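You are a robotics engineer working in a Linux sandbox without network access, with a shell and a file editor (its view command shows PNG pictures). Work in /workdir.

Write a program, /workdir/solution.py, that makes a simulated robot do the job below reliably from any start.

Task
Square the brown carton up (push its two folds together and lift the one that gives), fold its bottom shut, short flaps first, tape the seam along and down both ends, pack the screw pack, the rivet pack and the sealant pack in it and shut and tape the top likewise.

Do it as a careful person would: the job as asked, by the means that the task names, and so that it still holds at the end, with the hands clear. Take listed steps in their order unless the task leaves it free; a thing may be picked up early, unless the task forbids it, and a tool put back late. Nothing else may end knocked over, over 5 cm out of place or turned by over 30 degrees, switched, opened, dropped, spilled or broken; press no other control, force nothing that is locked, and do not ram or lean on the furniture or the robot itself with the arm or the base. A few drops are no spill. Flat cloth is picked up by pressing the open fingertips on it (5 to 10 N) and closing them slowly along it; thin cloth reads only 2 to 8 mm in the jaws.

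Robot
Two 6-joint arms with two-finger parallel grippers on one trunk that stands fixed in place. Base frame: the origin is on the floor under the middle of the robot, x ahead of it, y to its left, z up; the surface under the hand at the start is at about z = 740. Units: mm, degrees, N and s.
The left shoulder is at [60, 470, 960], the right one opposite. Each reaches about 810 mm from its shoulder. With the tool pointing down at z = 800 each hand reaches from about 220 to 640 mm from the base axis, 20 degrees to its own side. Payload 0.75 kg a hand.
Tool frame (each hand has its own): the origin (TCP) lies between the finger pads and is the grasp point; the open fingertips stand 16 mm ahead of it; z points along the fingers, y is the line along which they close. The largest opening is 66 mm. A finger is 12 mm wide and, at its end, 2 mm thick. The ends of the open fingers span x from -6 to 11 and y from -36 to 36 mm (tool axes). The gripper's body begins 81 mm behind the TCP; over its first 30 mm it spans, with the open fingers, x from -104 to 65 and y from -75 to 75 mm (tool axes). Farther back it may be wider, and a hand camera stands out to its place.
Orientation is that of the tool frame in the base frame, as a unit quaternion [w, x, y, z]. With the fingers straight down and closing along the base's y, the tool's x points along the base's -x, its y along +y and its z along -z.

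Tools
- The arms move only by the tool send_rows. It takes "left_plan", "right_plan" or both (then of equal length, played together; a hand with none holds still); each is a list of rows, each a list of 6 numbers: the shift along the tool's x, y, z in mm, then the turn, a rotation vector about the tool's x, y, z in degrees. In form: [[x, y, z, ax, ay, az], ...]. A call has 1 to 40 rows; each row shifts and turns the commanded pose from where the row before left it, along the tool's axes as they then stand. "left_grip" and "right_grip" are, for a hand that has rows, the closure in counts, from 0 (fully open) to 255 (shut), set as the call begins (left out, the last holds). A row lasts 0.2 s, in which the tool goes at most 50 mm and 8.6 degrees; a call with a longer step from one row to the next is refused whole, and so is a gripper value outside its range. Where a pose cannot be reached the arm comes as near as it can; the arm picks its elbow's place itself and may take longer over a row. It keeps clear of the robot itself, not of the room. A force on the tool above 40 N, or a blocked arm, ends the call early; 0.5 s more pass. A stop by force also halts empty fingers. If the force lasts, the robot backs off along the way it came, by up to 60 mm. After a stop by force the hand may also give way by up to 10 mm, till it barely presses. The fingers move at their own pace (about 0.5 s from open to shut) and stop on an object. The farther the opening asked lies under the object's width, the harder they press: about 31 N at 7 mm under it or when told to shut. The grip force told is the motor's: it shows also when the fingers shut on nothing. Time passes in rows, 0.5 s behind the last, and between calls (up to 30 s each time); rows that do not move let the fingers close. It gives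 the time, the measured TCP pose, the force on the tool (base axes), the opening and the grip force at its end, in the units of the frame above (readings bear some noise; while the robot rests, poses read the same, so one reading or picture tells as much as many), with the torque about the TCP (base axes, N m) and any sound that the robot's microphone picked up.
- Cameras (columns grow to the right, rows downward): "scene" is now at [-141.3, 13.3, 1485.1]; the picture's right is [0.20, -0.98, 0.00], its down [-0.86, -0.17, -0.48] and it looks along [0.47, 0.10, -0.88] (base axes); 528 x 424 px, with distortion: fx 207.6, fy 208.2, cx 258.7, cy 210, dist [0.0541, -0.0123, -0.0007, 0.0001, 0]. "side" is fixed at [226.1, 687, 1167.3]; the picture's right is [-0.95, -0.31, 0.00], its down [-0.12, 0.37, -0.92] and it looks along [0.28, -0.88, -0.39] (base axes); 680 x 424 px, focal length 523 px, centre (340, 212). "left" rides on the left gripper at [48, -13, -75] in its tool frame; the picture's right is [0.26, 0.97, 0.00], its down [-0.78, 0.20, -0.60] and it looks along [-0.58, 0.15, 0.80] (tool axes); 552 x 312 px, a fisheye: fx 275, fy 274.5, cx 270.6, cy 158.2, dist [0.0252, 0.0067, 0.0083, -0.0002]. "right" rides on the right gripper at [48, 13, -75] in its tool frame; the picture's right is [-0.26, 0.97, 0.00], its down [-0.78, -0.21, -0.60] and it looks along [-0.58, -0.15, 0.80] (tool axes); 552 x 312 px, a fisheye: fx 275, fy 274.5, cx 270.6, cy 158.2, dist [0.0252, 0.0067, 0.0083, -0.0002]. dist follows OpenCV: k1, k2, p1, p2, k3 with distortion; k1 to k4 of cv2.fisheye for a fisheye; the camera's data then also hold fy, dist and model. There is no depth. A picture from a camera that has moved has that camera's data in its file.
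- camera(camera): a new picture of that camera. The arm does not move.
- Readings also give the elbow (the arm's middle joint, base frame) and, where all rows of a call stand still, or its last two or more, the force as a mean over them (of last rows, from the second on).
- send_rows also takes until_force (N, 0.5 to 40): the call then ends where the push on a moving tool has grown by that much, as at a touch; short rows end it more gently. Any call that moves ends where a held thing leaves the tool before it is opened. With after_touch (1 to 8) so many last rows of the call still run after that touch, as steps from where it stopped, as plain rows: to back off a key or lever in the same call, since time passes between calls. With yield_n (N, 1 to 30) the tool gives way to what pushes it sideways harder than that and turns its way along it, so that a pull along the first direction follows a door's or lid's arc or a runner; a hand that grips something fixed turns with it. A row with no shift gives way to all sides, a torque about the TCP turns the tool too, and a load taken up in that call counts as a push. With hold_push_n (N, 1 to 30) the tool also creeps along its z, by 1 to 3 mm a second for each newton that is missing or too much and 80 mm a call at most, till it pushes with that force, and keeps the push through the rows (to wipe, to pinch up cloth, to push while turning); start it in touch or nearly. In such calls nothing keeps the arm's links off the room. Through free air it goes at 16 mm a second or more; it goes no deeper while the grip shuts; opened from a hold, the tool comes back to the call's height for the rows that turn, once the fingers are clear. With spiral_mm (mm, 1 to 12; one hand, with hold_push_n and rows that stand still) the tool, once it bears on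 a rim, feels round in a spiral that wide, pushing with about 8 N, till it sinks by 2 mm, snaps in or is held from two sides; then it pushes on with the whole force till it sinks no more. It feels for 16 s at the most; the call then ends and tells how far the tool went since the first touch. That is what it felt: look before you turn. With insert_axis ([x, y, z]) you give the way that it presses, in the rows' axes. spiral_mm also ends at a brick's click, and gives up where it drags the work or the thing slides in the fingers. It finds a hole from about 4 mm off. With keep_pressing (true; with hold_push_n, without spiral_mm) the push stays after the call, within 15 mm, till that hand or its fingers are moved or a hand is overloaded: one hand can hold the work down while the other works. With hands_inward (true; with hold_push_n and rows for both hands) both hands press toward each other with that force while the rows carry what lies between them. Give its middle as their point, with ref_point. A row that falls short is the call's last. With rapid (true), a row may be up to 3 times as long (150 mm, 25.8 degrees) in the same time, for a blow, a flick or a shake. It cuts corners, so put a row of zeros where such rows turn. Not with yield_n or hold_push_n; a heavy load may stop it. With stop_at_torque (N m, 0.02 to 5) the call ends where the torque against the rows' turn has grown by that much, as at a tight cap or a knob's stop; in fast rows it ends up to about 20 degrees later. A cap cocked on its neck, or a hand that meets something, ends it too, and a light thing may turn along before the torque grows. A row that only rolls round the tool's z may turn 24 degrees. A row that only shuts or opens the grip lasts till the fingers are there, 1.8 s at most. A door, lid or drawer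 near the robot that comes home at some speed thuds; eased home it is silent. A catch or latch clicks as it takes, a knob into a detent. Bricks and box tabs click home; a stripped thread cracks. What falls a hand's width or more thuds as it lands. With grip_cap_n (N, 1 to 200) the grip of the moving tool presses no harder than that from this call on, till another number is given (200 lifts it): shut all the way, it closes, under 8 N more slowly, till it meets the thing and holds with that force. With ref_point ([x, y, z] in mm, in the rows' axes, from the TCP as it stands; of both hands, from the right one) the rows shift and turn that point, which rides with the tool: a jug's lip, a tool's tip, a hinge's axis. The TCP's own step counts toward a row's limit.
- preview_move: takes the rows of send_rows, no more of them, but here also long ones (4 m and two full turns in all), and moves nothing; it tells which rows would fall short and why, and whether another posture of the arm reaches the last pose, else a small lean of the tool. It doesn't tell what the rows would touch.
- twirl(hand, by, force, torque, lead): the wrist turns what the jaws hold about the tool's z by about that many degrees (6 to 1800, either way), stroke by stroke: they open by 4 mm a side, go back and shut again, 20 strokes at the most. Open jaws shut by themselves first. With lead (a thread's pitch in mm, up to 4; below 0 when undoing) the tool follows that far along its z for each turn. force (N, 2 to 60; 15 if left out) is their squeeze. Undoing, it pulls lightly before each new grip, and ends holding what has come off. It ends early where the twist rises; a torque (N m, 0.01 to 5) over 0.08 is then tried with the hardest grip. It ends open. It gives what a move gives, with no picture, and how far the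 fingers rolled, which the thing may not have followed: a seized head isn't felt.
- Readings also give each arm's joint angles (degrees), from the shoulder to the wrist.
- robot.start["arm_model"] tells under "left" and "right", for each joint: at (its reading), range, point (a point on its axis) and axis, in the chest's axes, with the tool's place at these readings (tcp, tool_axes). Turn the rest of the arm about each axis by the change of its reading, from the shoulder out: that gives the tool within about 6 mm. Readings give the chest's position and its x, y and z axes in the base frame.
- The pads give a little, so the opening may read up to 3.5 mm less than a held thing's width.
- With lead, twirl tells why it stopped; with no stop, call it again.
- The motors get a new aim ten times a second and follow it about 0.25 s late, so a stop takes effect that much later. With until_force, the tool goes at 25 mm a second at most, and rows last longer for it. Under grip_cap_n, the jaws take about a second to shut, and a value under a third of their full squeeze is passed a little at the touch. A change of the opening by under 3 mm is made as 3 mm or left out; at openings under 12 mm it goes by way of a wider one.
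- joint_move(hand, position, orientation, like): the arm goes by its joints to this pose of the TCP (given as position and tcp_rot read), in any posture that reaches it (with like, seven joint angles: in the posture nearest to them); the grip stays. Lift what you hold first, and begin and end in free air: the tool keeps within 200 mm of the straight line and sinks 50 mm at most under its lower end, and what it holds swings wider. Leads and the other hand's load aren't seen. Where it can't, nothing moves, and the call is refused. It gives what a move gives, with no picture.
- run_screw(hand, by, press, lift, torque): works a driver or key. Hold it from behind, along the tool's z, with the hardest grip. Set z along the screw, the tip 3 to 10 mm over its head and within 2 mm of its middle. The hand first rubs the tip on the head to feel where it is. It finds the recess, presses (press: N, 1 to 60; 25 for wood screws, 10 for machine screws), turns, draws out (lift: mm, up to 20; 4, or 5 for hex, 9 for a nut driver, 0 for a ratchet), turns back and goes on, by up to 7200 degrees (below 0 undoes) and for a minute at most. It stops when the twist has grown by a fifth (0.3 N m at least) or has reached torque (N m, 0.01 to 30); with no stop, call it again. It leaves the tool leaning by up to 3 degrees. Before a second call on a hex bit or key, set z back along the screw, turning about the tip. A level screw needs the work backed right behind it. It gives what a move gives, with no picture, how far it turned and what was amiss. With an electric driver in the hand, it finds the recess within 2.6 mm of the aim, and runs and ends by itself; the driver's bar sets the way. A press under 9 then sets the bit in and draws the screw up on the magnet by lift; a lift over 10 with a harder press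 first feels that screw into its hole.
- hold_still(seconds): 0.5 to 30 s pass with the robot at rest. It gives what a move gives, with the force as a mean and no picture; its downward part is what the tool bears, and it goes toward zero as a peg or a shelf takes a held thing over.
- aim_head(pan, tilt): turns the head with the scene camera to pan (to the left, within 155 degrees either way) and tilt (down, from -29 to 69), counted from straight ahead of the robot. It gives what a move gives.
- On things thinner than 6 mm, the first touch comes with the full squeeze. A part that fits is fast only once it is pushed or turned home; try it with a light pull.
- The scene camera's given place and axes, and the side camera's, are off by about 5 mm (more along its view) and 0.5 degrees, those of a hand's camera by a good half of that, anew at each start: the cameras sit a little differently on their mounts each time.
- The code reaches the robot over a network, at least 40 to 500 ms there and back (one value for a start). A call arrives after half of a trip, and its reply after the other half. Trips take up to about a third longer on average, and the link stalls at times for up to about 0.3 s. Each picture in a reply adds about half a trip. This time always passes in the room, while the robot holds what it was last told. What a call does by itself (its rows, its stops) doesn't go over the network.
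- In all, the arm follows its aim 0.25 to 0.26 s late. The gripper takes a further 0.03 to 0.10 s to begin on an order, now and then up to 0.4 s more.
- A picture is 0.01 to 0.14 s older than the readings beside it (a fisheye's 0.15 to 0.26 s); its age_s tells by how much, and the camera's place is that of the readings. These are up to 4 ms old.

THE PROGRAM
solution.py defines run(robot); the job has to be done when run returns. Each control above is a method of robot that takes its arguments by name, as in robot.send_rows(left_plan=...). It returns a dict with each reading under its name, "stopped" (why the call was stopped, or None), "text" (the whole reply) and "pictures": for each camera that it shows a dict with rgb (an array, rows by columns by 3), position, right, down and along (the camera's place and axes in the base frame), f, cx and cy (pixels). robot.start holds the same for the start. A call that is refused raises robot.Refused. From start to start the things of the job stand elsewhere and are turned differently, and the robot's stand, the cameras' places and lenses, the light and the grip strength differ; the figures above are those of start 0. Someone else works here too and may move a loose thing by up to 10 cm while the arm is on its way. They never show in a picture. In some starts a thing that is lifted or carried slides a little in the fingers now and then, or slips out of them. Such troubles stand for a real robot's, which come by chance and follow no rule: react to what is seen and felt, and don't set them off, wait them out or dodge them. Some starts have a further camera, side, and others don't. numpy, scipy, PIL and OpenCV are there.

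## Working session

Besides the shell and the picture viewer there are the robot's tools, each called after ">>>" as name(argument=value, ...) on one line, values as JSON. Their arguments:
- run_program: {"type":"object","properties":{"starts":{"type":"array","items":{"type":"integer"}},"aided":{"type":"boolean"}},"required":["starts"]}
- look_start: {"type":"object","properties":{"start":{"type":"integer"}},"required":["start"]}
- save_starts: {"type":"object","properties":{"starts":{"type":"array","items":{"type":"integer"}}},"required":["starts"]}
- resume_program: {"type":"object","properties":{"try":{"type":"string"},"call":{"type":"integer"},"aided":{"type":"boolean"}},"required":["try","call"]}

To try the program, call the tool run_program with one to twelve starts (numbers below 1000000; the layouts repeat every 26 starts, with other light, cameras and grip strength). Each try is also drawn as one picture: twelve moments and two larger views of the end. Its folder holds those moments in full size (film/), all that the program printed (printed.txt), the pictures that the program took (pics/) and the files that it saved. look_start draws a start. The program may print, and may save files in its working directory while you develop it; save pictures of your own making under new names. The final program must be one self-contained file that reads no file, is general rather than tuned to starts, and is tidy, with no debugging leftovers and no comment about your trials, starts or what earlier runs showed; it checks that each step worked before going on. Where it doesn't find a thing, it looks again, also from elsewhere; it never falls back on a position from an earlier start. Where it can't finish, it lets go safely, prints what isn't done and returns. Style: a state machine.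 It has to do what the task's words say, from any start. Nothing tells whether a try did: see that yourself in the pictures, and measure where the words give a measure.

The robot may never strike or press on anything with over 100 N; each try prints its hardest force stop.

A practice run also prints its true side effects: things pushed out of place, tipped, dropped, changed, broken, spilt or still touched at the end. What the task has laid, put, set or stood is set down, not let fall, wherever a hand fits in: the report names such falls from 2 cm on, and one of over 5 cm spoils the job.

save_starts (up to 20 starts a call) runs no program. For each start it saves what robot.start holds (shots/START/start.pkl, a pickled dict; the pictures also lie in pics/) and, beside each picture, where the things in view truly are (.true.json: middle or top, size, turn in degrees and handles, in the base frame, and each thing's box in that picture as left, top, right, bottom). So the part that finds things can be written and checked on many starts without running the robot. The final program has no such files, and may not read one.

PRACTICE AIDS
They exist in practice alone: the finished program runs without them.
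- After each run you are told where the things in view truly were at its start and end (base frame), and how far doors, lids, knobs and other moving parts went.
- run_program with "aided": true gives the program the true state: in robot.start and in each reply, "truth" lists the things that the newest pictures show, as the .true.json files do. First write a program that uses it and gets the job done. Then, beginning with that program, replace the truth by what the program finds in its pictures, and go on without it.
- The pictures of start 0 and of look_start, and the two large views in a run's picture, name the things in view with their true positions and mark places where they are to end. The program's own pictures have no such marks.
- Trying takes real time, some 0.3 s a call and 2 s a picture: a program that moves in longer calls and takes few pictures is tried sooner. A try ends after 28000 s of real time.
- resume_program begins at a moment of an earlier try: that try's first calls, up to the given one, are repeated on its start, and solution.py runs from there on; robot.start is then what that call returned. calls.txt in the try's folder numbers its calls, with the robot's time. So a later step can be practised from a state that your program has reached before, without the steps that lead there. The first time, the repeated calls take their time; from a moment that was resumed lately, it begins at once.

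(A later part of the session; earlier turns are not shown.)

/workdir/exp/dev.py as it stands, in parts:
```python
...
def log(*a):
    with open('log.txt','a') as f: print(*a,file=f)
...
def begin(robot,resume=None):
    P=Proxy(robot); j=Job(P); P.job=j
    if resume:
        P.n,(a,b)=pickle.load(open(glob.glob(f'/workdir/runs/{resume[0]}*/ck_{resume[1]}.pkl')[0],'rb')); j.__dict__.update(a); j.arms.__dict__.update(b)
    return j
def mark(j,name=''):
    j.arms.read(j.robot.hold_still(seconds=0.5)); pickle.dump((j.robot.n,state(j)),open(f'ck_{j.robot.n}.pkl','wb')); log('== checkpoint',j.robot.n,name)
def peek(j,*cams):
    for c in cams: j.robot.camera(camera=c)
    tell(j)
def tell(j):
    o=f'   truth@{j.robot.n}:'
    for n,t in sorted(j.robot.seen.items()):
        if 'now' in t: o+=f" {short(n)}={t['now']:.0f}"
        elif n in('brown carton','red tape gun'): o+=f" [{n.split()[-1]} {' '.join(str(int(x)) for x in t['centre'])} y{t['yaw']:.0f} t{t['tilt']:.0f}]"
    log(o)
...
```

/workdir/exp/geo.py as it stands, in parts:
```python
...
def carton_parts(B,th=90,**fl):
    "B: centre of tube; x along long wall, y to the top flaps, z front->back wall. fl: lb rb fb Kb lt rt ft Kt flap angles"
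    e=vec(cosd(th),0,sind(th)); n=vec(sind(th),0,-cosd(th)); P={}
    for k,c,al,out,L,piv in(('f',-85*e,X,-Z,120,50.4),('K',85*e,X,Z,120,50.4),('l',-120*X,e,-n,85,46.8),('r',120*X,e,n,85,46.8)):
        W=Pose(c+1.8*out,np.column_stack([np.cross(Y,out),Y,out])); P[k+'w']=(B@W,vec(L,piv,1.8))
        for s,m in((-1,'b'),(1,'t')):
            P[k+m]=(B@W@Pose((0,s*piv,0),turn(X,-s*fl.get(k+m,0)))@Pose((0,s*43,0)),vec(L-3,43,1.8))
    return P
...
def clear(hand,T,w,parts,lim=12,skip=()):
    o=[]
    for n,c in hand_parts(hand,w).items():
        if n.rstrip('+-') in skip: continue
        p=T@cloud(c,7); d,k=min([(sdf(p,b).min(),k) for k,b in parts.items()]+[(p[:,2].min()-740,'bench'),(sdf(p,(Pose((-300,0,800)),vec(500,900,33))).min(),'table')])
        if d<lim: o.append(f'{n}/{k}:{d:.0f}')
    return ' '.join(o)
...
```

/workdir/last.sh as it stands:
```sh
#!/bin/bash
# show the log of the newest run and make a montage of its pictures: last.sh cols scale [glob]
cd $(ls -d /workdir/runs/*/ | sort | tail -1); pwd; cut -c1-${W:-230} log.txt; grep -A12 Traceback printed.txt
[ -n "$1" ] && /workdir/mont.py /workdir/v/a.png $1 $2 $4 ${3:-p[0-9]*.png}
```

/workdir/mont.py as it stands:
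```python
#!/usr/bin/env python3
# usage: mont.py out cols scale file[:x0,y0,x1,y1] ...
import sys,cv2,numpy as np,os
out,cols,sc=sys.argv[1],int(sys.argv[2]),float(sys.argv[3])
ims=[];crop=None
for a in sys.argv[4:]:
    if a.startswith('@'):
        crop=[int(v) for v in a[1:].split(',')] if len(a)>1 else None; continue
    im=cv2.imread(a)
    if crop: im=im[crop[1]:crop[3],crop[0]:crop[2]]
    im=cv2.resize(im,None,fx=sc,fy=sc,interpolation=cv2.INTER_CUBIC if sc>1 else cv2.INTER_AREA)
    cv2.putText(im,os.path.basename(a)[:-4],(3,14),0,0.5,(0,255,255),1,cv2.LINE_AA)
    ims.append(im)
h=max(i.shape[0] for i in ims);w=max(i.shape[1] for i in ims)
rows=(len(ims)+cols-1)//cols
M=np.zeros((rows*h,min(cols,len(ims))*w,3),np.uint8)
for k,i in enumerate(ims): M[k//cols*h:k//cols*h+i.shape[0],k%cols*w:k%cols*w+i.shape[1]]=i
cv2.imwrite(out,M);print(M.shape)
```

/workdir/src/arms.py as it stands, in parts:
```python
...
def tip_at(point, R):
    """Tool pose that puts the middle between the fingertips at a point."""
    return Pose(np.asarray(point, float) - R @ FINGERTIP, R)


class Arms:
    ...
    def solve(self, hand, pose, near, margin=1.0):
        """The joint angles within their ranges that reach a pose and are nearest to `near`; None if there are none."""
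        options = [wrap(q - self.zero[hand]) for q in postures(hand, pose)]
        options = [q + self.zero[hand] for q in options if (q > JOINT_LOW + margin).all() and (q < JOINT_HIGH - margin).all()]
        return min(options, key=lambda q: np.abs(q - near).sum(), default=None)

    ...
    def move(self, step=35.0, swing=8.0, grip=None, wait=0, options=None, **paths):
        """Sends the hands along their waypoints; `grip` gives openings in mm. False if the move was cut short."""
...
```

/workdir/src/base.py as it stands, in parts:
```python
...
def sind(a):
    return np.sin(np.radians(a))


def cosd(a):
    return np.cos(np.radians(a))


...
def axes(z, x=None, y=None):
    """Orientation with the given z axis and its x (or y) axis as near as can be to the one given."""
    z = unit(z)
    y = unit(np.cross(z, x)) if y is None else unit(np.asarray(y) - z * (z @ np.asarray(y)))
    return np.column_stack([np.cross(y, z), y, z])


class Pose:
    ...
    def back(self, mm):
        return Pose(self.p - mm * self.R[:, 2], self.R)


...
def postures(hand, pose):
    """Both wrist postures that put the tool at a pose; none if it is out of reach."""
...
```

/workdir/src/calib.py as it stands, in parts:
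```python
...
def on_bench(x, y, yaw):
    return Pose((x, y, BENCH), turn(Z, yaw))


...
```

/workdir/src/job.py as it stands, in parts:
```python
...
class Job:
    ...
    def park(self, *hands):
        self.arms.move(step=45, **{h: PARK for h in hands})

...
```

View /workdir/v/a.png

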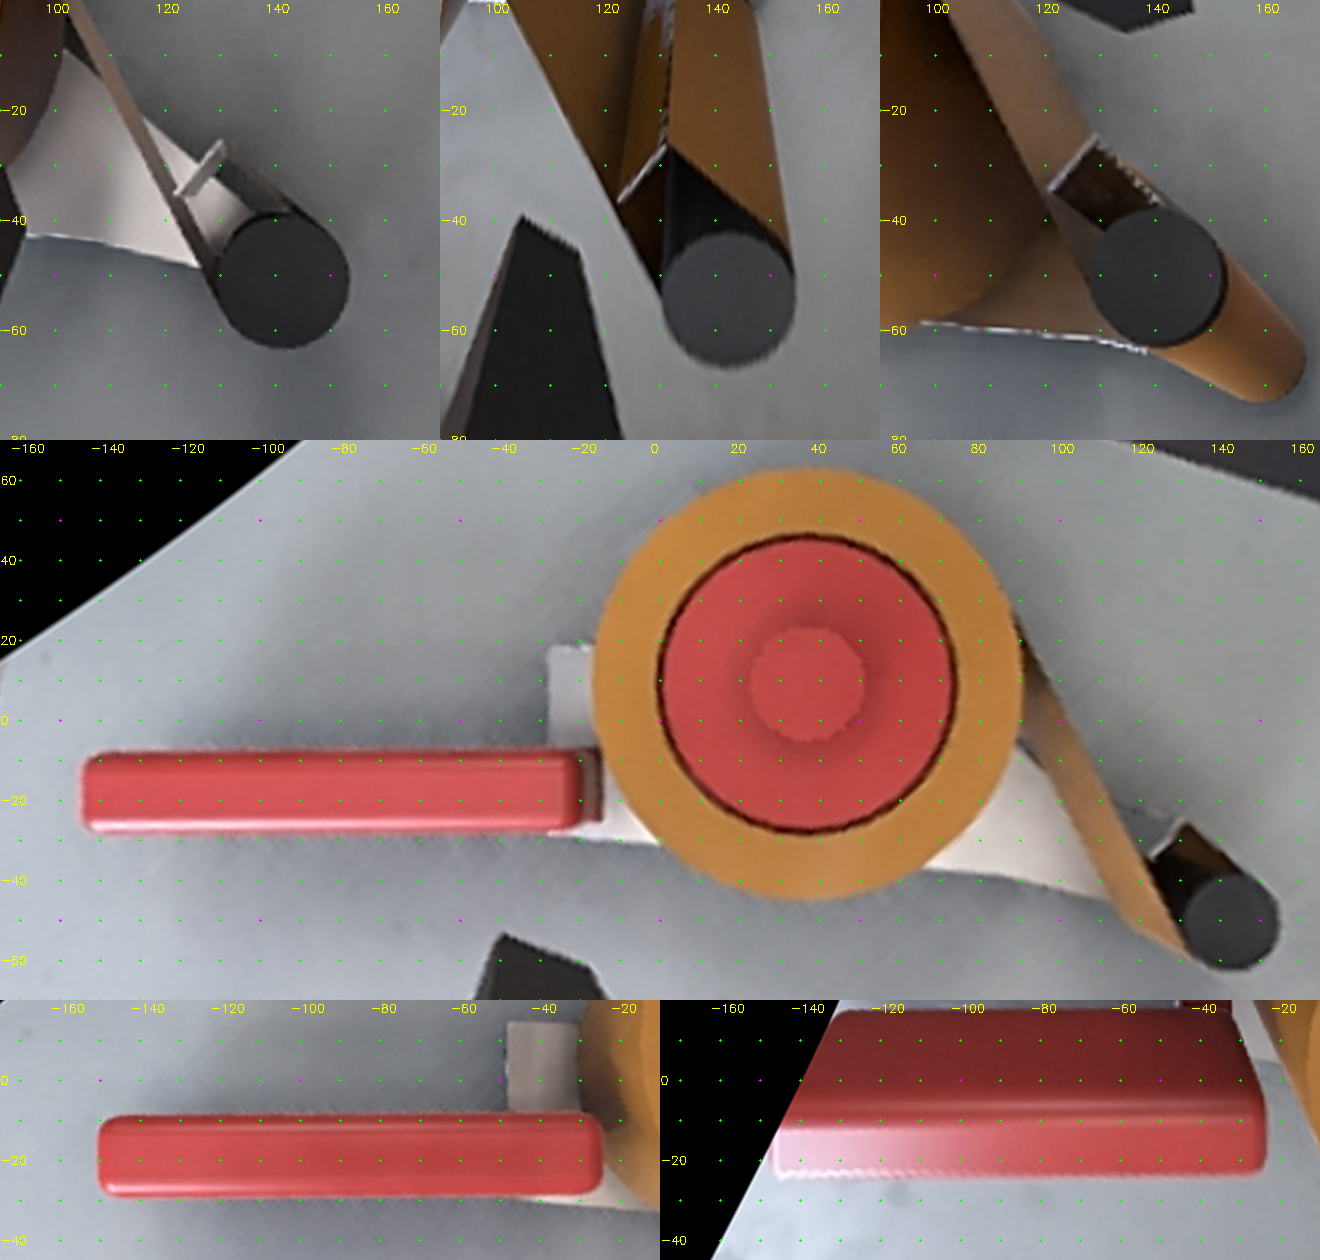

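```bash
cd /workdir
cat > solution.py <<'E'
import sys; sys.path.insert(0,'/workdir/exp')
from dev import *
ROLLER=vec(141.5,-51,29)
def run(robot):
    j=begin(robot,('010',33)); a=j.arms
    G=on_bench(443,-568,16); al=30
    grasp=Pose((-62,-17.6,27),axes((sind(al),0,-cosd(al)),x=-X)); j.grasp=grasp
    T=G@grasp
    L=tip_at((420,-80,746),axes((.3,-.4,-1),x=-X))
    a.move(right=a.solve('right',T.back(80),PARK),left=a.solve('left',L+60*Z,PARK),grip=dict(right=50,left=60))
    a.move(right=T,left=L-0*Z if 0 else L+(-8*Z),step=12); a.move(grip=dict(right=0),wait=3); peek(j,'side','right')
    a.move(right=T+120*Z,step=12); peek(j,'side','right')
    def gun(p,lean,d=-X):
        R=axes(np.cross(Z,d),x=-cosd(lean)*Z-sind(lean)*d); return Pose(vec(*p)-R@ROLLER,R)@grasp
    a.move(right=T+260*Z)
    a.move(right=gun((530,-300,860),45),step=20,swing=5); peek(j,'side','right'); log(a.angles['right'])
    mark(j)
    a.move(right=gun((530,-300,760),45),step=8); peek(j,'side','right')
    for x in (480,400):
        a.move(right=gun((x,-300,760),45),step=8); peek(j,'side')
    mark(j)
    a.move(right=gun((370,-300,830),45),step=8); peek(j,'side')
    a.move(right=gun((390,-300,840),30),step=8); peek(j,'side')
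    a.move(right=gun((390,-300,850),0),step=8); peek(j,'side')
    a.move(right=gun((390,-300,880),-10),step=8); peek(j,'side','right')
E

```

```text
(no output)
```

>>> resume_program(try="010_start75", call=33, aided=true)

```text
start 75: the program ran to its end; ended at 110 s after 30 calls; force stops 0; side effects: parcel left is still touched; parcel gun is still touched; picture: runs/018_start75/film.png
truly, at the start (base frame, mm): brown carton middle [426.0, -145.0, 742.0], turned -90.0 degrees; screw pack middle [327.0, 110.0, 760.0], turned -103.0 degrees; brown carton inside top [382.0, -145.0, 828.0], turned -90.0 degrees; rivet pack middle [467.0, 156.0, 758.0], turned -95.0 degrees; sealant pack middle [556.0, 111.0, 757.0], turned -10.0 degrees; brown carton left wall middle [426.0, -110.0, 749.0], turned to 2.0 degrees (shut 90.0, open 0.0); brown carton left bottom flap middle [336.0, -110.0, 749.0], turned to 0.0 degrees (shut 90.0, open 0.0); brown carton front bottom flap middle [333.0, -145.0, 742.0], turned to 0.0 degrees (shut 90.0, open 0.0); brown carton back wall middle [427.0, -315.0, 752.0], turned to 178.0 degrees (shut 90.0, open 0.0); brown carton back bottom flap middle [334.0, -315.0, 752.0], turned to 0.0 degrees (shut 90.0, open 0.0); brown carton left top flap middle [516.0, -109.0, 749.0], turned to 0.0 degrees (shut 90.0, open 0.0); brown carton front top flap middle [520.0, -144.0, 742.0], turned to 0.0 degrees (shut 90.0, open 0.0); brown carton right bottom flap middle [338.0, -350.0, 745.0], turned to -0.0 degrees (shut 90.0, open 0.0); brown carton right wall middle [428.0, -350.0, 745.0], turned to 2.0 degrees (shut 90.0, open 0.0); brown carton back top flap middle [521.0, -314.0, 752.0], turned to 0.0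 degrees (shut 90.0, open 0.0); brown carton right top flap middle [517.0, -349.0, 745.0], turned to -0.0 degrees (shut 90.0, open 0.0)
truly, at the end (base frame, mm): brown carton middle [430.0, -151.0, 742.0], turned -90.0 degrees; screw pack middle [327.0, 110.0, 760.0], turned -103.0 degrees; brown carton inside top [385.0, -151.0, 828.0], turned -90.0 degrees; rivet pack middle [467.0, 156.0, 758.0], turned -95.0 degrees; sealant pack middle [556.0, 111.0, 757.0], turned -10.0 degrees; brown carton left wall middle [430.0, -116.0, 749.0], turned to 2.0 degrees (shut 90.0, open 0.0); red tape gun middle [464.0, -292.0, 1002.0], turned 141.0 degrees; brown carton left bottom flap middle [340.0, -116.0, 749.0], turned to 0.0 degrees (shut 90.0, open 0.0); brown carton left top flap middle [520.0, -116.0, 749.0], turned to 0.0 degrees (shut 90.0, open 0.0); brown carton front bottom flap middle [336.0, -151.0, 742.0], turned to 0.0 degrees (shut 90.0, open 0.0); brown carton front top flap middle [524.0, -151.0, 742.0], turned to 0.0 degrees (shut 90.0, open 0.0); brown carton back wall middle [430.0, -321.0, 752.0], turned to 178.0 degrees (shut 90.0, open 0.0); brown carton back bottom flap middle [336.0, -321.0, 752.0], turned to 0.0 degrees (shut 90.0, open 0.0); brown carton back top flap middle [524.0, -321.0, 751.0], turned to 0.4 degrees (shut 90.0, open 0.0); brown carton right wall middle [430.0, -356.0, 745.0], turned to 2.0 degrees (shut 90.0, open 0.0); brown carton right bottom flap middle [340.0, -356.0, 745.0], turned to -0.0 degrees (shut 90.0, open 0.0)
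truly, parts that move: brown carton left wall turns from 90 (shut) to 0 (open) degrees: 2 at the start, 2 to 2 on the way, 2 at the end; brown carton left bottom flap turns from 90 (shut) to 0 (open) degrees: 0 at the start, 0 to 0 on the way, 0 at the end; brown carton front bottom flap turns from 90 (shut) to 0 (open) degrees: 0 at the start, 0 to 0 on the way, 0 at the end; brown carton back wall turns from 90 (shut) to 0 (open) degrees: 178 at the start, 178 to 178 on the way, 178 at the end; brown carton back bottom flap turns from 90 (shut) to 0 (open) degrees: 0 at the start, 0 to 0 on the way, 0 at the end; brown carton left top flap turns from 90 (shut) to 0 (open) degrees: 0 at the start, 0 to 0 on the way, 0 at the end; brown carton front top flap turns from 90 (shut) to 0 (open) degrees: 0 at the start, 0 to 0 on the way, 0 at the end; brown carton right bottom flap turns from 90 (shut) to 0 (open) degrees: -0 at the start, -0 to -0 on the way, -0 at the end
```

```bash
cd /workdir && ./last.sh 4 0.58
```

```text
/workdir/runs/018_start75
#34 t72 L[418 -73 821] e[-1 1 -0] a1 F[-5 8 2] w60.0 R[353 -608 837] e[3 5 0] a1 F[0 0 3] w50.2
#35 t74 L[422 -80 776] e[3 -6 23] a2 F[-7 11 15] w60.0 R[385 -596 766] e[-3 6 -1] a1 F[-3 0 4] w50.2
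#36 t76 R[387 -597 766] e[-2 5 -1] a1 F[-3 1 3] w22.0
   truth@38: Kbf=0 Ktf=0 Kw=178 [carton 429 -149 742 y-90 t0] fbf=0 ftf=0 lbf=0 ltf=0 lw=2 [gun 446 -564 769 y14 t0] rbf=-0 rw=2
#39 t79 R[382 -594 873] e[-6 8 -14] a3 F[1 0 -8] w21.7
   truth@41: Kbf=0 Ktf=0 Kw=178 [carton 429 -150 742 y-90 t0] fbf=0 ftf=0 lbf=0 ltf=0 lw=2 [gun 442 -559 866 y16 t10] rbf=-0 rw=2
#42 t81 R[382 -598 1011] e[-6 4 -17] a3 F[0 -1 -8] w21.7
#43 t86 R[407 -299 1026] e[-3 -1 -2] a1 F[-1 0 -2] w21.7
   truth@45: Kbf=0 Ktf=0 Kw=178 [carton 429 -150 742 y-90 t0] fbf=0 ftf=0 lbf=0 ltf=0 lw=2 [gun 467 -291 992 y13 t96] rbf=-0 rw=2
[ -0.6  -6.  129.6  83.6  60.2  13.5]
== checkpoint 46 
#47 t91 R[411 -298 933] e[2 0 6] a1 F[-1 0 3] w21.7
   truth@49: Kbf=0 Ktf=0 Kw=178 [carton 430 -150 742 y-90 t0] fbf=0 ftf=0 lbf=0 ltf=0 lw=2 [gun 472 -289 901 y13 t97] rbf=-0 rw=2
#50 t94 R[363 -297 931] e[3 1 3] a1 F[3 0 1] w21.7
   truth@51: Kbf=0 Ktf=0 Kw=178 [carton 430 -150 742 y-90 t0] fbf=0 ftf=0 lbf=0 ltf=0 lw=2 [gun 425 -289 899 y13 t97] rbf=-0 rw=2
#52 t97 R[285 -297 931] e[5 1 3] a1 F[4 0 -1] w21.7
   truth@53: Kbf=0 Ktf=0 Kw=178 [carton 430 -150 742 y-90 t0] fbf=0 ftf=0 lbf=0 ltf=0 lw=2 [gun 346 -289 899 y12 t97] rbf=-0 rw=2
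== checkpoint 54 
#55 t101 R[246 -298 990] e[-4 0 -8] a1 F[1 1 -8] w21.7
   truth@56: Kbf=0 Ktf=0 Kw=178 [carton 430 -151 742 y-90 t0] fbf=0 ftf=0 lbf=0 ltf=0 lw=2 [gun 306 -290 954 y13 t96] rbf=-0 rw=2
#57 t104 R[313 -298 1028] e[-4 0 -5] a1 F[-4 1 -6] w21.7
   truth@58: Kbf=0 Ktf=0 Kw=178 [carton 430 -151 742 y-90 t0] fbf=0 ftf=0 lbf=0 ltf=0 lw=2 [gun 362 -290 980 y18 t98] rbf=-0 rw=2
#59 t107 R[420 -300 1049] e[-3 -2 -5] a1 F[-5 0 -5] w21.7
   truth@60: Kbf=0 Ktf=0 Kw=178 [carton 430 -151 742 y-90 t0] fbf=0 ftf=0 lbf=0 ltf=0 lw=2 [gun 439 -292 984 y98 t99] rbf=-0 rw=2
#61 t109 R[456 -300 1069] e[-2 -2 -6] a0 F[-6 0 -5] w21.7
   truth@63: Kbf=0 Ktf=0 Kw=178 [carton 430 -151 742 y-90 t0] fbf=0 ftf=0 lbf=0 ltf=0 lw=2 [gun 464 -292 1002 y141 t99] rbf=-0 rw=2
(984, 1576, 3)
```

View /workdir/v/a.png

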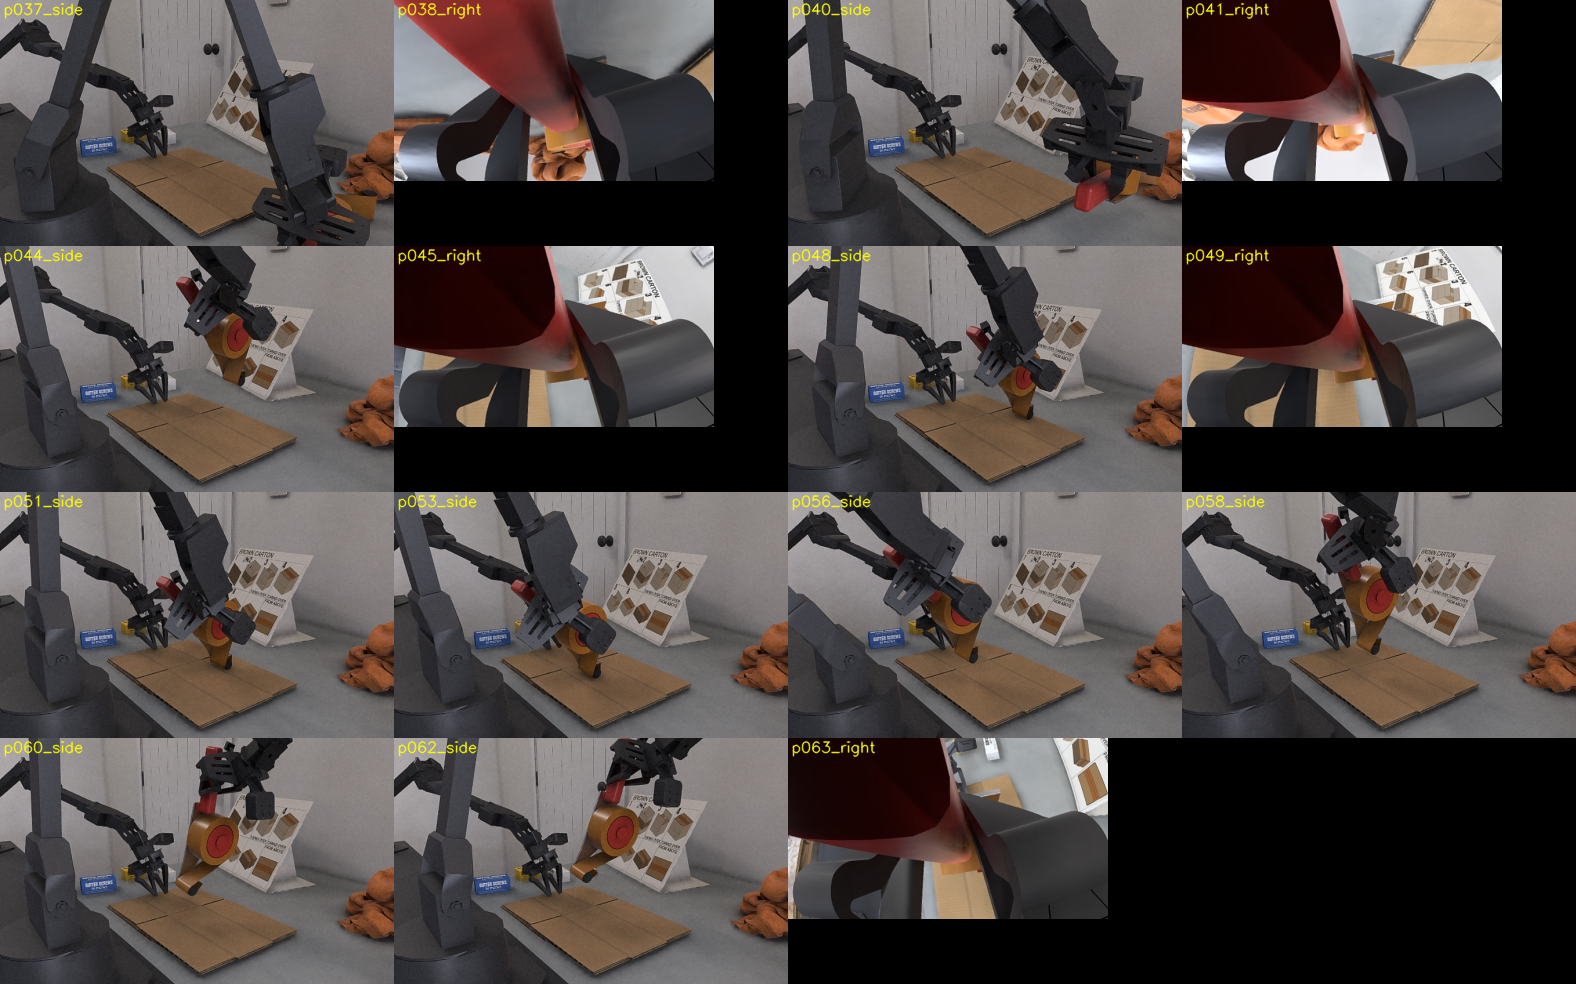

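```bash
cd /workdir && cat > solution.py <<'E'
import sys; sys.path.insert(0,'/workdir/exp')
from dev import *
ROLLER=vec(141.5,-51,29)
def run(robot):
    j=begin(robot,('018',46)); a=j.arms
    al=38
    grasp=Pose((-62,-17.6,27),axes((sind(al),0,-cosd(al)),x=-X))
    def gun(p,lean,d=-X):
        R=axes(np.cross(Z,d),x=-cosd(lean)*Z-sind(lean)*d); return Pose(vec(*p)-R@ROLLER,R)@grasp
    for z in (770,760,750):
        a.move(right=gun((520,-300,z),45),step=8); peek(j,'side')
    for x in (480,400):
        a.move(right=gun((x,-300,750),45),step=8); peek(j,'side')
    mark(j)
    a.move(right=gun((370,-300,830),45),step=8); peek(j,'side')
    a.move(right=gun((370,-300,830),0),step=8); peek(j,'side')
    a.move(right=gun((350,-300,830),-30),step=8); peek(j,'side')
E

```

```text
(no output)
```

>>> resume_program(try="018_start75", call=46, aided=true)

```text
start 75: the program ran to its end; ended at 111 s after 17 calls; force stops 0; side effects: parcel left is still touched; parcel gun is still touched; picture: runs/019_start75/film.png
truly, at the start (base frame, mm): brown carton middle [426.0, -145.0, 742.0], turned -90.0 degrees; screw pack middle [327.0, 110.0, 760.0], turned -103.0 degrees; brown carton inside top [382.0, -145.0, 828.0], turned -90.0 degrees; rivet pack middle [467.0, 156.0, 758.0], turned -95.0 degrees; sealant pack middle [556.0, 111.0, 757.0], turned -10.0 degrees; brown carton left wall middle [426.0, -110.0, 749.0], turned to 2.0 degrees (shut 90.0, open 0.0); brown carton left bottom flap middle [336.0, -110.0, 749.0], turned to 0.0 degrees (shut 90.0, open 0.0); brown carton front bottom flap middle [333.0, -145.0, 742.0], turned to 0.0 degrees (shut 90.0, open 0.0); brown carton back wall middle [427.0, -315.0, 752.0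], turned to 178.0 degrees (shut 90.0, open 0.0); brown carton back bottom flap middle [334.0, -315.0, 752.0], turned to 0.0 degrees (shut 90.0, open 0.0); brown carton left top flap middle [516.0, -109.0, 749.0], turned to 0.0 degrees (shut 90.0, open 0.0); brown carton front top flap middle [520.0, -144.0, 742.0], turned to 0.0 degrees (shut 90.0, open 0.0); brown carton right bottom flap middle [338.0, -350.0, 745.0], turned to -0.0 degrees (shut 90.0, open 0.0); brown carton right wall middle [428.0, -350.0, 745.0], turned to 2.0 degrees (shut 90.0, open 0.0); brown carton back top flap middle [521.0, -314.0, 752.0], turned to 0.0 degrees (shut 90.0, open 0.0); brown carton right top flap middle [517.0, -349.0, 745.0], turned to -0.0 degrees (shut 90.0, open 0.0)
truly, at the end (base frame, mm): brown carton middle [430.0, -151.0, 742.0], turned -90.0 degrees; screw pack middle [327.0, 110.0, 760.0], turned -103.0 degrees; brown carton inside top [385.0, -151.0, 828.0], turned -90.0 degrees; rivet pack middle [467.0, 156.0, 758.0], turned -95.0 degrees; sealant pack middle [556.0, 111.0, 757.0], turned -10.0 degrees; brown carton left wall middle [430.0, -116.0, 749.0], turned to 2.0 degrees (shut 90.0, open 0.0); red tape gun middle [463.0, -299.0, 921.0], turned -180.0 degrees; brown carton left bottom flap middle [340.0, -116.0, 749.0], turned to 0.0 degrees (shut 90.0, open 0.0); brown carton left top flap middle [520.0, -116.0, 749.0], turned to 0.0 degrees (shut 90.0, open 0.0); brown carton front bottom flap middle [336.0, -151.0, 742.0], turned to 0.0 degrees (shut 90.0, open 0.0); brown carton front top flap middle [524.0, -151.0, 742.0], turned to 0.0 degrees (shut 90.0, open 0.0); brown carton back wall middle [430.0, -321.0, 752.0], turned to 178.0 degrees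 (shut 90.0, open 0.0); brown carton back top flap middle [524.0, -321.0, 751.0], turned to 0.4 degrees (shut 90.0, open 0.0); brown carton right top flap middle [520.0, -356.0, 745.0], turned to -0.1 degrees (shut 90.0, open 0.0); brown carton right wall middle [430.0, -356.0, 745.0], turned to 2.0 degrees (shut 90.0, open 0.0); brown carton back bottom flap middle [336.0, -321.0, 752.0], turned to 0.0 degrees (shut 90.0, open 0.0)
truly, parts that move: brown carton left wall turns from 90 (shut) to 0 (open) degrees: 2 at the start, 2 to 2 on the way, 2 at the end; brown carton left bottom flap turns from 90 (shut) to 0 (open) degrees: 0 at the start, 0 to 0 on the way, 0 at the end; brown carton front bottom flap turns from 90 (shut) to 0 (open) degrees: 0 at the start, 0 to 0 on the way, 0 at the end; brown carton back wall turns from 90 (shut) to 0 (open) degrees: 178 at the start, 178 to 178 on the way, 178 at the end; brown carton back bottom flap turns from 90 (shut) to 0 (open) degrees: 0 at the start, 0 to 0 on the way, 0 at the end; brown carton left top flap turns from 90 (shut) to 0 (open) degrees: 0 at the start, 0 to 0 on the way, 0 at the end; brown carton front top flap turns from 90 (shut) to 0 (open) degrees: 0 at the start, 0 to 0 on the way, 0 at the end; brown carton right bottom flap turns from 90 (shut) to 0 (open) degrees: -0 at the start, -0 to -0 on the way, -0 at the end
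```

```bash
cd /workdir && ./last.sh 4 1 "p0*.png" @190,80,560,400
```

```text
/workdir/runs/019_start75
#47 t91 R[398 -298 938] e[-1 0 0] a1 F[0 -1 -1] w21.7
   truth@48: Kbf=0 Ktf=0 Kw=178 [carton 430 -150 742 y-90 t0] fbf=0 ftf=0 lbf=0 ltf=0 lw=2 [gun 459 -300 903 y1 t91] rbf=-0 rw=2
#49 t92 R[400 -298 933] e[1 0 6] a1 F[0 -1 4] w21.7
   truth@50: Kbf=0 Ktf=0 Kw=178 [carton 430 -150 742 y-90 t0] fbf=0 ftf=0 lbf=0 ltf=0 lw=2 [gun 462 -299 900 y2 t91] rbf=-0 rw=2
#51 t93 R[403 -297 927] e[3 1 10] a2 F[0 -1 5] w22.0
   truth@52: Kbf=0 Ktf=0 Kw=178 [carton 430 -150 742 y-90 t0] fbf=0 ftf=0 lbf=0 ltf=0 lw=2 [gun 465 -298 897 y1 t90] rbf=-0 rw=2
#53 t95 R[365 -298 923] e[6 0 5] a1 F[4 -1 0] w22.4
   truth@54: Kbf=0 Ktf=0 Kw=178 [carton 430 -150 742 y-90 t0] fbf=0 ftf=0 lbf=0 ltf=0 lw=2 [gun 427 -300 895 y0 t90] rbf=-0 rw=2
#55 t98 R[284 -298 923] e[4 0 5] a1 F[4 -1 -0] w22.4
   truth@56: Kbf=0 Ktf=0 Kw=178 [carton 430 -150 742 y-90 t0] fbf=0 ftf=0 lbf=0 ltf=0 lw=2 [gun 347 -300 895 y1 t90] rbf=-0 rw=2
== checkpoint 57 
#58 t103 R[246 -300 989] e[-4 -2 -8] a2 F[1 -1 -8] w21.7
   truth@59: Kbf=0 Ktf=0 Kw=178 [carton 430 -151 742 y-90 t0] fbf=0 ftf=0 lbf=0 ltf=0 lw=2 [gun 305 -302 954 y0 t90] rbf=-0 rw=2
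#60 t108 R[398 -298 1029] e[-5 0 -4] a0 F[-4 0 -6] w21.7
   truth@61: Kbf=0 Ktf=0 Kw=178 [carton 430 -151 742 y-90 t0] fbf=0 ftf=0 lbf=0 ltf=0 lw=2 [gun 418 -300 965 y168 t90] rbf=-0 rw=2
#62 t111 R[477 -297 985] e[-3 1 -4] a0 F[-7 -1 -4] w21.7
   truth@63: Kbf=0 Ktf=0 Kw=178 [carton 430 -151 742 y-90 t0] fbf=0 ftf=0 lbf=0 ltf=0 lw=2 [gun 463 -299 921 y-180 t90] rtf=-0 rw=2
(640, 1480, 3)
```

View /workdir/v/a.png

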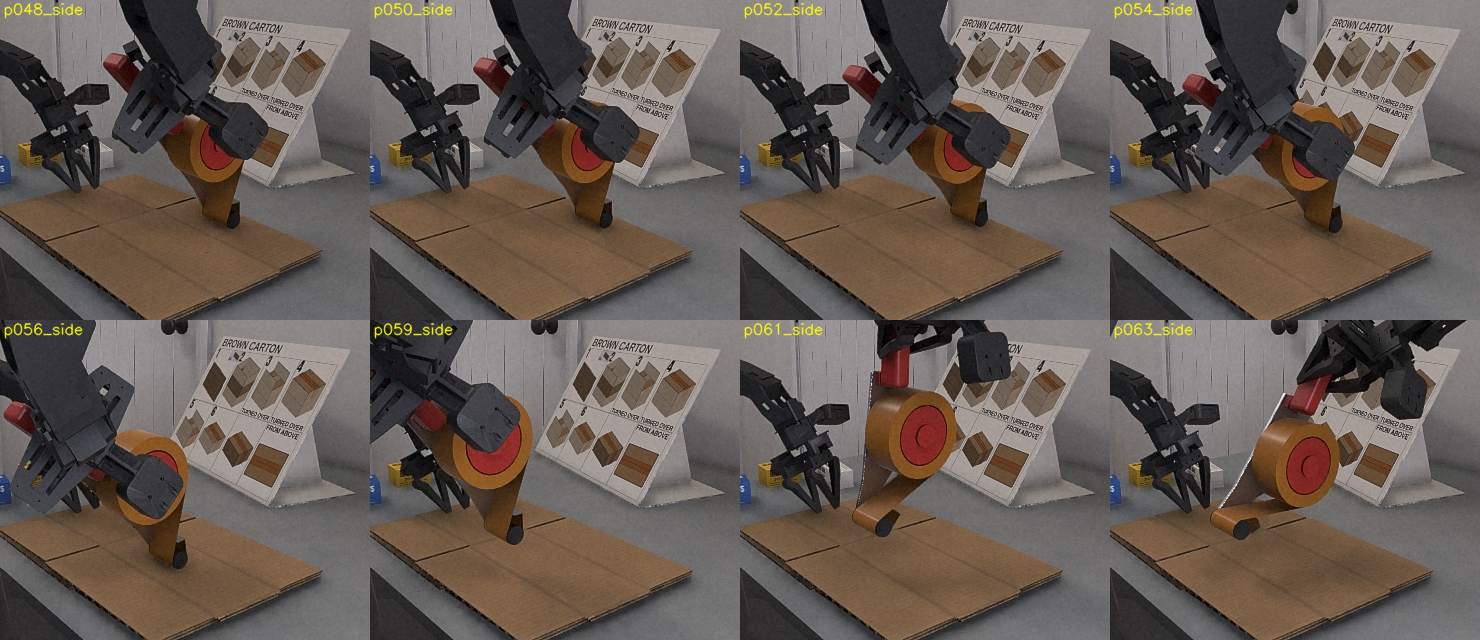

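```bash
cd /workdir && sed -i "s/if 'now' in t: o+=/if 'now' in t and (abs(t['now'])>2.5 and short(n)!='Kw'): o+=/" exp/dev.py && cat > solution.py <<'E'
import sys; sys.path.insert(0,'/workdir/exp')
from dev import *
ROLLER=vec(141.5,-51,29)
def run(robot):
    j=begin(robot,('018',46)); a=j.arms
    al=38
    grasp=Pose((-62,-17.6,27),axes((sind(al),0,-cosd(al)),x=-X))
    def gun(p,lean,d=-X):
        R=axes(np.cross(Z,d),x=-cosd(lean)*Z-sind(lean)*d); return Pose(vec(*p)-R@ROLLER,R)@grasp
    a.move(left=a.aim('left')+60*Z); j.park('left')
    a.move(right=gun((440,-115,800),15),step=20)
    for z in (755,735):
        a.move(right=gun((440,-115,z),15),step=8); peek(j,'side')
    for x in (410,350):
        a.move(right=gun((x,-115,740),15),step=8); peek(j,'side')
    mark(j)
    a.move(right=gun((340,-115,830),25),step=8); peek(j,'side')
    a.move(right=gun((330,-115,830),-20),step=8); peek(j,'side')
    a.move(right=gun((330,-200,830),-50),step=12); peek(j,'side')
    a.move(right=[gun((380,-280,800),-60),gun((380,-280,735),-60),gun((320,-280,735),-60),gun((320,-280,800),-60)],step=12); peek(j,'side')
E

```

```text
(no output)
```

>>> resume_program(try="018_start75", call=46, aided=true)

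```text
start 75: the program crashed; ended at 116 s after 18 calls; force stops 0; side effects: parcel gun is still touched; picture: runs/020_start75/film.png
truly, at the start (base frame, mm): brown carton middle [426.0, -145.0, 742.0], turned -90.0 degrees; screw pack middle [327.0, 110.0, 760.0], turned -103.0 degrees; brown carton inside top [382.0, -145.0, 828.0], turned -90.0 degrees; rivet pack middle [467.0, 156.0, 758.0], turned -95.0 degrees; sealant pack middle [556.0, 111.0, 757.0], turned -10.0 degrees; brown carton left wall middle [426.0, -110.0, 749.0], turned to 2.0 degrees (shut 90.0, open 0.0); brown carton left bottom flap middle [336.0, -110.0, 749.0], turned to 0.0 degrees (shut 90.0, open 0.0); brown carton front bottom flap middle [333.0, -145.0, 742.0], turned to 0.0 degrees (shut 90.0, open 0.0); brown carton back wall middle [427.0, -315.0, 752.0], turned to 178.0 degrees (shut 90.0, open 0.0); brown carton back bottom flap middle [334.0, -315.0, 752.0], turned to 0.0 degrees (shut 90.0, open 0.0); brown carton left top flap middle [516.0, -109.0, 749.0], turned to 0.0 degrees (shut 90.0, open 0.0); brown carton front top flap middle [520.0, -144.0, 742.0], turned to 0.0 degrees (shut 90.0, open 0.0); brown carton right bottom flap middle [338.0, -350.0, 745.0], turned to -0.0 degrees (shut 90.0, open 0.0); brown carton right wall middle [428.0, -350.0, 745.0], turned to 2.0 degrees (shut 90.0, open 0.0); brown carton back top flap middle [521.0, -314.0, 752.0], turned to 0.0 degrees (shut 90.0, open 0.0); brown carton right top flap middle [517.0, -349.0, 745.0], turned to -0.0 degrees (shut 90.0, open 0.0)
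truly, at the end (base frame, mm): brown carton middle [428.0, -148.0, 742.0], turned -90.0 degrees; screw pack middle [327.0, 110.0, 760.0], turned -103.0 degrees; brown carton inside top [384.0, -148.0, 829.0], turned -90.0 degrees; rivet pack middle [467.0, 156.0, 758.0], turned -95.0 degrees; sealant pack middle [556.0, 111.0, 757.0], turned -10.0 degrees; red tape gun middle [473.0, -202.0, 876.0], turned -176.0 degrees; brown carton front top flap middle [522.0, -147.0, 742.0], turned to 0.0 degrees (shut 90.0, open 0.0); brown carton left top flap middle [518.0, -112.0, 749.0], turned to 0.0 degrees (shut 90.0, open 0.0); brown carton left wall middle [428.0, -113.0, 749.0], turned to 2.0 degrees (shut 90.0, open 0.0); brown carton back top flap middle [523.0, -317.0, 752.0], turned to 0.0 degrees (shut 90.0, open 0.0); brown carton back wall middle [429.0, -318.0, 752.0], turned to 178.0 degrees (shut 90.0, open 0.0); brown carton right top flap middle [520.0, -352.0, 745.0], turned to -0.0 degrees (shut 90.0, open 0.0); brown carton right wall middle [430.0, -353.0, 745.0], turned to 2.0 degrees (shut 90.0, open 0.0); brown carton front bottom flap middle [334.0, -149.0, 742.0], turned to -0.0 degrees (shut 90.0, open 0.0); brown carton left bottom flap middle [338.0, -113.0, 748.0], turned to 0.3 degrees (shut 90.0, open 0.0); brown carton back bottom flap middle [336.0, -318.0, 752.0], turned to 0.0 degrees (shut 90.0, open 0.0)
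truly, parts that move: brown carton left wall turns from 90 (shut) to 0 (open) degrees: 2 at the start, 2 to 2 on the way, 2 at the end; brown carton left bottom flap turns from 90 (shut) to 0 (open) degrees: 0 at the start, 0 to 0.3 on the way, 0.3 at the end; brown carton front bottom flap turns from 90 (shut) to 0 (open) degrees: 0 at the start, 0 to 0 on the way, -0 at the end; brown carton back wall turns from 90 (shut) to 0 (open) degrees: 178 at the start, 178 to 178 on the way, 178 at the end; brown carton back bottom flap turns from 90 (shut) to 0 (open) degrees: 0 at the start, 0 to 0 on the way, 0 at the end; brown carton left top flap turns from 90 (shut) to 0 (open) degrees: 0 at the start, 0 to 0 on the way, 0 at the end; brown carton front top flap turns from 90 (shut) to 0 (open) degrees: 0 at the start, 0 to 0 on the way, 0 at the end; brown carton right bottom flap turns from 90 (shut) to 0 (open) degrees: -0 at the start, -0 to -0 on the way, -0 at the end
Traceback (most recent call last):
  File "solution.py", line 20, in run
    a.move(right=[gun((380,-280,800),-60),gun((380,-280,735),-60),gun((320,-280,735),-60),gun((320,-280,800),-60)],step=12); peek(j,'side')
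    ~~~~~~^^^^^^^^^^^^^^^^^^^^^^^^^^^^^^^^^^^^^^^^^^^^^^^^^^^^^^^^^^^^^^^^^^^^^^^^^^^^^^^^^^^^^^^^^^^^^^^^^^^^^^^^^^^^^^^^^
  File "/workdir/src/arms.py", line 93, in move
    rows = {h: r + r[-1:] * wait for h, r in self.trace(paths, step, swing).items()}
                                             ~~~~~~~~~~^^^^^^^^^^^^^^^^^^^^
  File "/workdir/src/arms.py", line 70, in trace
    raise Trouble(f"the {h} hand cannot get to {goal.p.round()}")
dev.Trouble: the right hand cannot get to [ 573. -278.  873.]
```

```bash
cd /workdir && ./last.sh 4 1 "p0*.png" @170,80,540,400
```

```text
/workdir/runs/020_start75
#47 t89 L[417 -71 799] e[-2 3 -14] a1 F[4 -6 -2] w60.0
#48 t93 L[376 472 1172] e[2 2 -3] a1 F[4 -1 3] w60.0
#49 t96 R[416 -116 999] e[-4 -3 -6] a1 F[-5 -4 -5] w21.7
#50 t98 R[421 -112 971] e[2 1 10] a1 F[0 0 5] w21.7
   truth@51: [carton 428 -148 742 y-90 t0] [gun 458 -112 913 y7 t92]
#52 t99 R[423 -104 968] e[3 9 28] a4 F[1 2 14] w21.7
   truth@53: [carton 428 -148 742 y-90 t0] [gun 460 -107 912 y-5 t89]
#54 t101 R[399 -109 964] e[9 3 19] a3 F[3 2 8] w22.4
   truth@55: [carton 428 -148 742 y-90 t0] [gun 440 -114 913 y-6 t88]
#56 t104 R[339 -111 961] e[9 2 16] a3 F[4 1 9] w23.6
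   truth@57: [carton 428 -148 742 y-90 t0] [gun 383 -115 912 y-5 t88]
== checkpoint 58 
#59 t108 R[285 -114 1018] e[1 -1 -10] a1 F[4 4 -6] w21.7
   truth@60: [carton 428 -148 742 y-90 t0] [gun 329 -119 969 y-7 t87]
#61 t113 R[428 -115 1004] e[-3 -2 -6] a1 F[-6 -3 -5] w21.7
   truth@62: [carton 428 -148 742 y-90 t0] [gun 426 -119 941 y-172 t87]
#63 t116 R[505 -198 928] e[-2 1 -7] a1 F[-10 -2 -3] w21.7
   truth@64: [carton 428 -148 742 y-90 t0] [gun 473 -202 876 y-176 t88]
Traceback (most recent call last):
  File "solution.py", line 20, in run
    a.move(right=[gun((380,-280,800),-60),gun((380,-280,735),-60),gun((320,-280,735),-60),gun((320,-280,800),-60)],step=12); peek(j,'side')
    ~~~~~~^^^^^^^^^^^^^^^^^^^^^^^^^^^^^^^^^^^^^^^^^^^^^^^^^^^^^^^^^^^^^^^^^^^^^^^^^^^^^^^^^^^^^^^^^^^^^^^^^^^^^^^^^^^^^^^^^
  File "/workdir/src/arms.py", line 93, in move
    rows = {h: r + r[-1:] * wait for h, r in self.trace(paths, step, swing).items()}
                                             ~~~~~~~~~~^^^^^^^^^^^^^^^^^^^^
  File "/workdir/src/arms.py", line 70, in trace
    raise Trouble(f"the {h} hand cannot get to {goal.p.round()}")
(640, 1480, 3)
```

View /workdir/v/a.png

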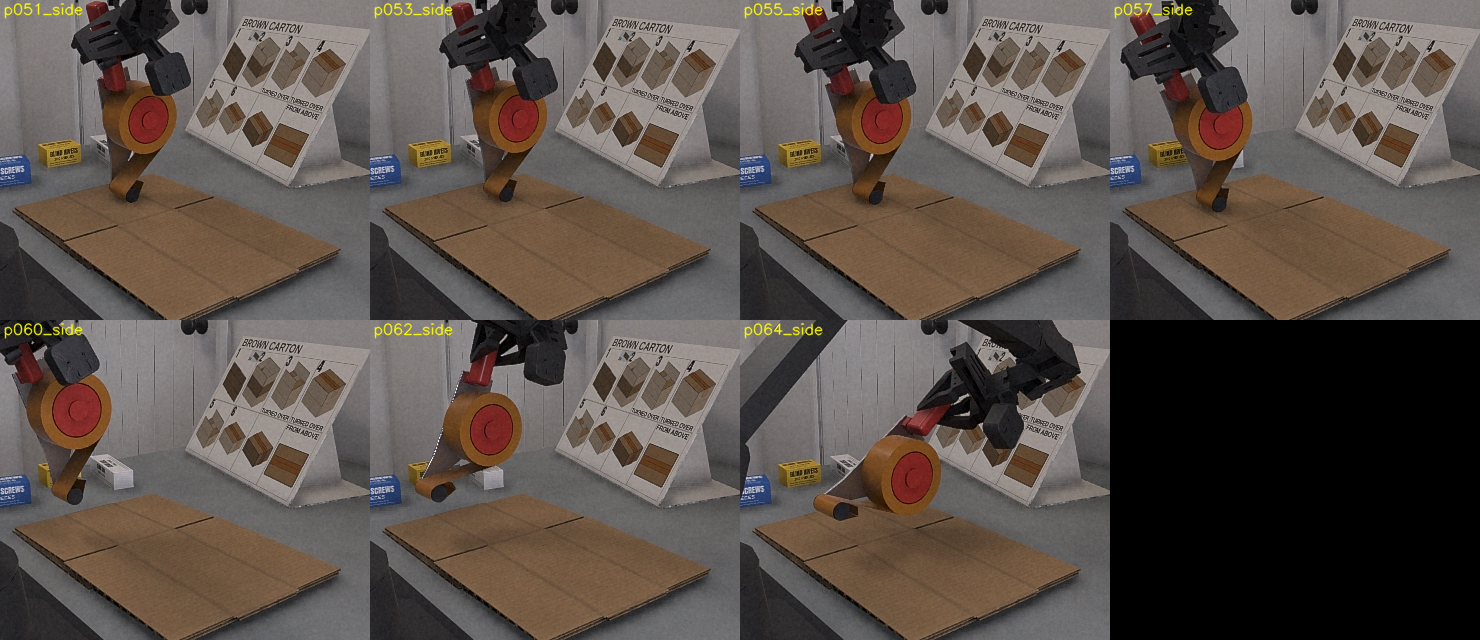

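```bash
cd /workdir
cat > solution.py <<'E'
import sys; sys.path.insert(0,'/workdir/exp')
from geo import *
C=on_bench(429,-145,-91)
def P(ang,r=62):
    p=vec(-122,-46.8,55)+r*vec(sind(ang),-cosd(ang),0)-4*vec(cosd(ang),sind(ang),0)
    h=min(35+ang*.5,85)
    return C@tip_at(p,axes((cosd(h),sind(h),-.4),x=-Z))
def run(robot):
    j=begin(robot,('014',59)); a=j.arms
    q=a.solve('left',P(-20)+60*Z,PARK); log(q)
    a.move(left=a.aim('left')+60*Z,grip=dict(left=0))
    a.move(left=[P(-20)+80*Z,P(-20)])
    for top in (45,90,115):
        a.move(left=[P(t) for t in np.linspace(0,top,7)],step=10); peek(j,'side','scene')
        a.move(left=[P(top).back(25),P(-10,100),P(-20)],step=10); peek(j,'side','scene')
    mark(j)
if __name__=='__main__':
    for t in (-20,0,30,60,90,115): print(t,postures('left',P(t)),clear('left',P(t),0,carton_parts(C@Pose((6,0,88.6)),86,lb=max(t,0))))
E
python3 solution.py
```

```text
-20 [array([  56.7,   38.3,  120.8,  168.3,   47.6, -175.5]), array([ 56.7,  38.3, 120.8, -11.7, -47.6,   4.5])] 
0 [array([  64.9,   39.5,  117.2, -168.4,   45.3,  175.1]), array([ 64.9,  39.5, 117.2,  11.6, -45.3,  -4.9])] tip+/lb:5 tip-/lb:4 rail/table:6 wrist/table:8
30 [array([  73.1,   43.8,  105.2, -134.3,   43.6,  156.6]), array([ 73.1,  43.8, 105.2,  45.7, -43.6, -23.4])] tip+/lb:4 tip-/lb:3 rail/table:-1 motor/table:4 wrist/table:-2
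60 [array([  76.4,   50.8,   87.7, -105.4,   48. ,  136.6]), array([ 76.4,  50.8,  87.7,  74.6, -48. , -43.4])] tip+/lb:2 tip-/lb:2 motor/table:8 d405/Kb:11 wrist/table:3
90 [array([ 76.5,  60.2,  66.5, -85.4,  58. , 120.6]), array([ 76.5,  60.2,  66.5,  94.6, -58. , -59.4])] tip+/lb:0 tip-/lb:0 d405/Kb:-1 arm405/Kb:4 wrist/table:9
115 [array([ 74.4,  64. ,  58.2, -81.3,  60.9, 115.7]), array([ 74.4,  64. ,  58.2,  98.7, -60.9, -64.3])] tip+/lb:-2 tip-/lb:-1 d405/Kb:-1 arm405/Kb:-1
```

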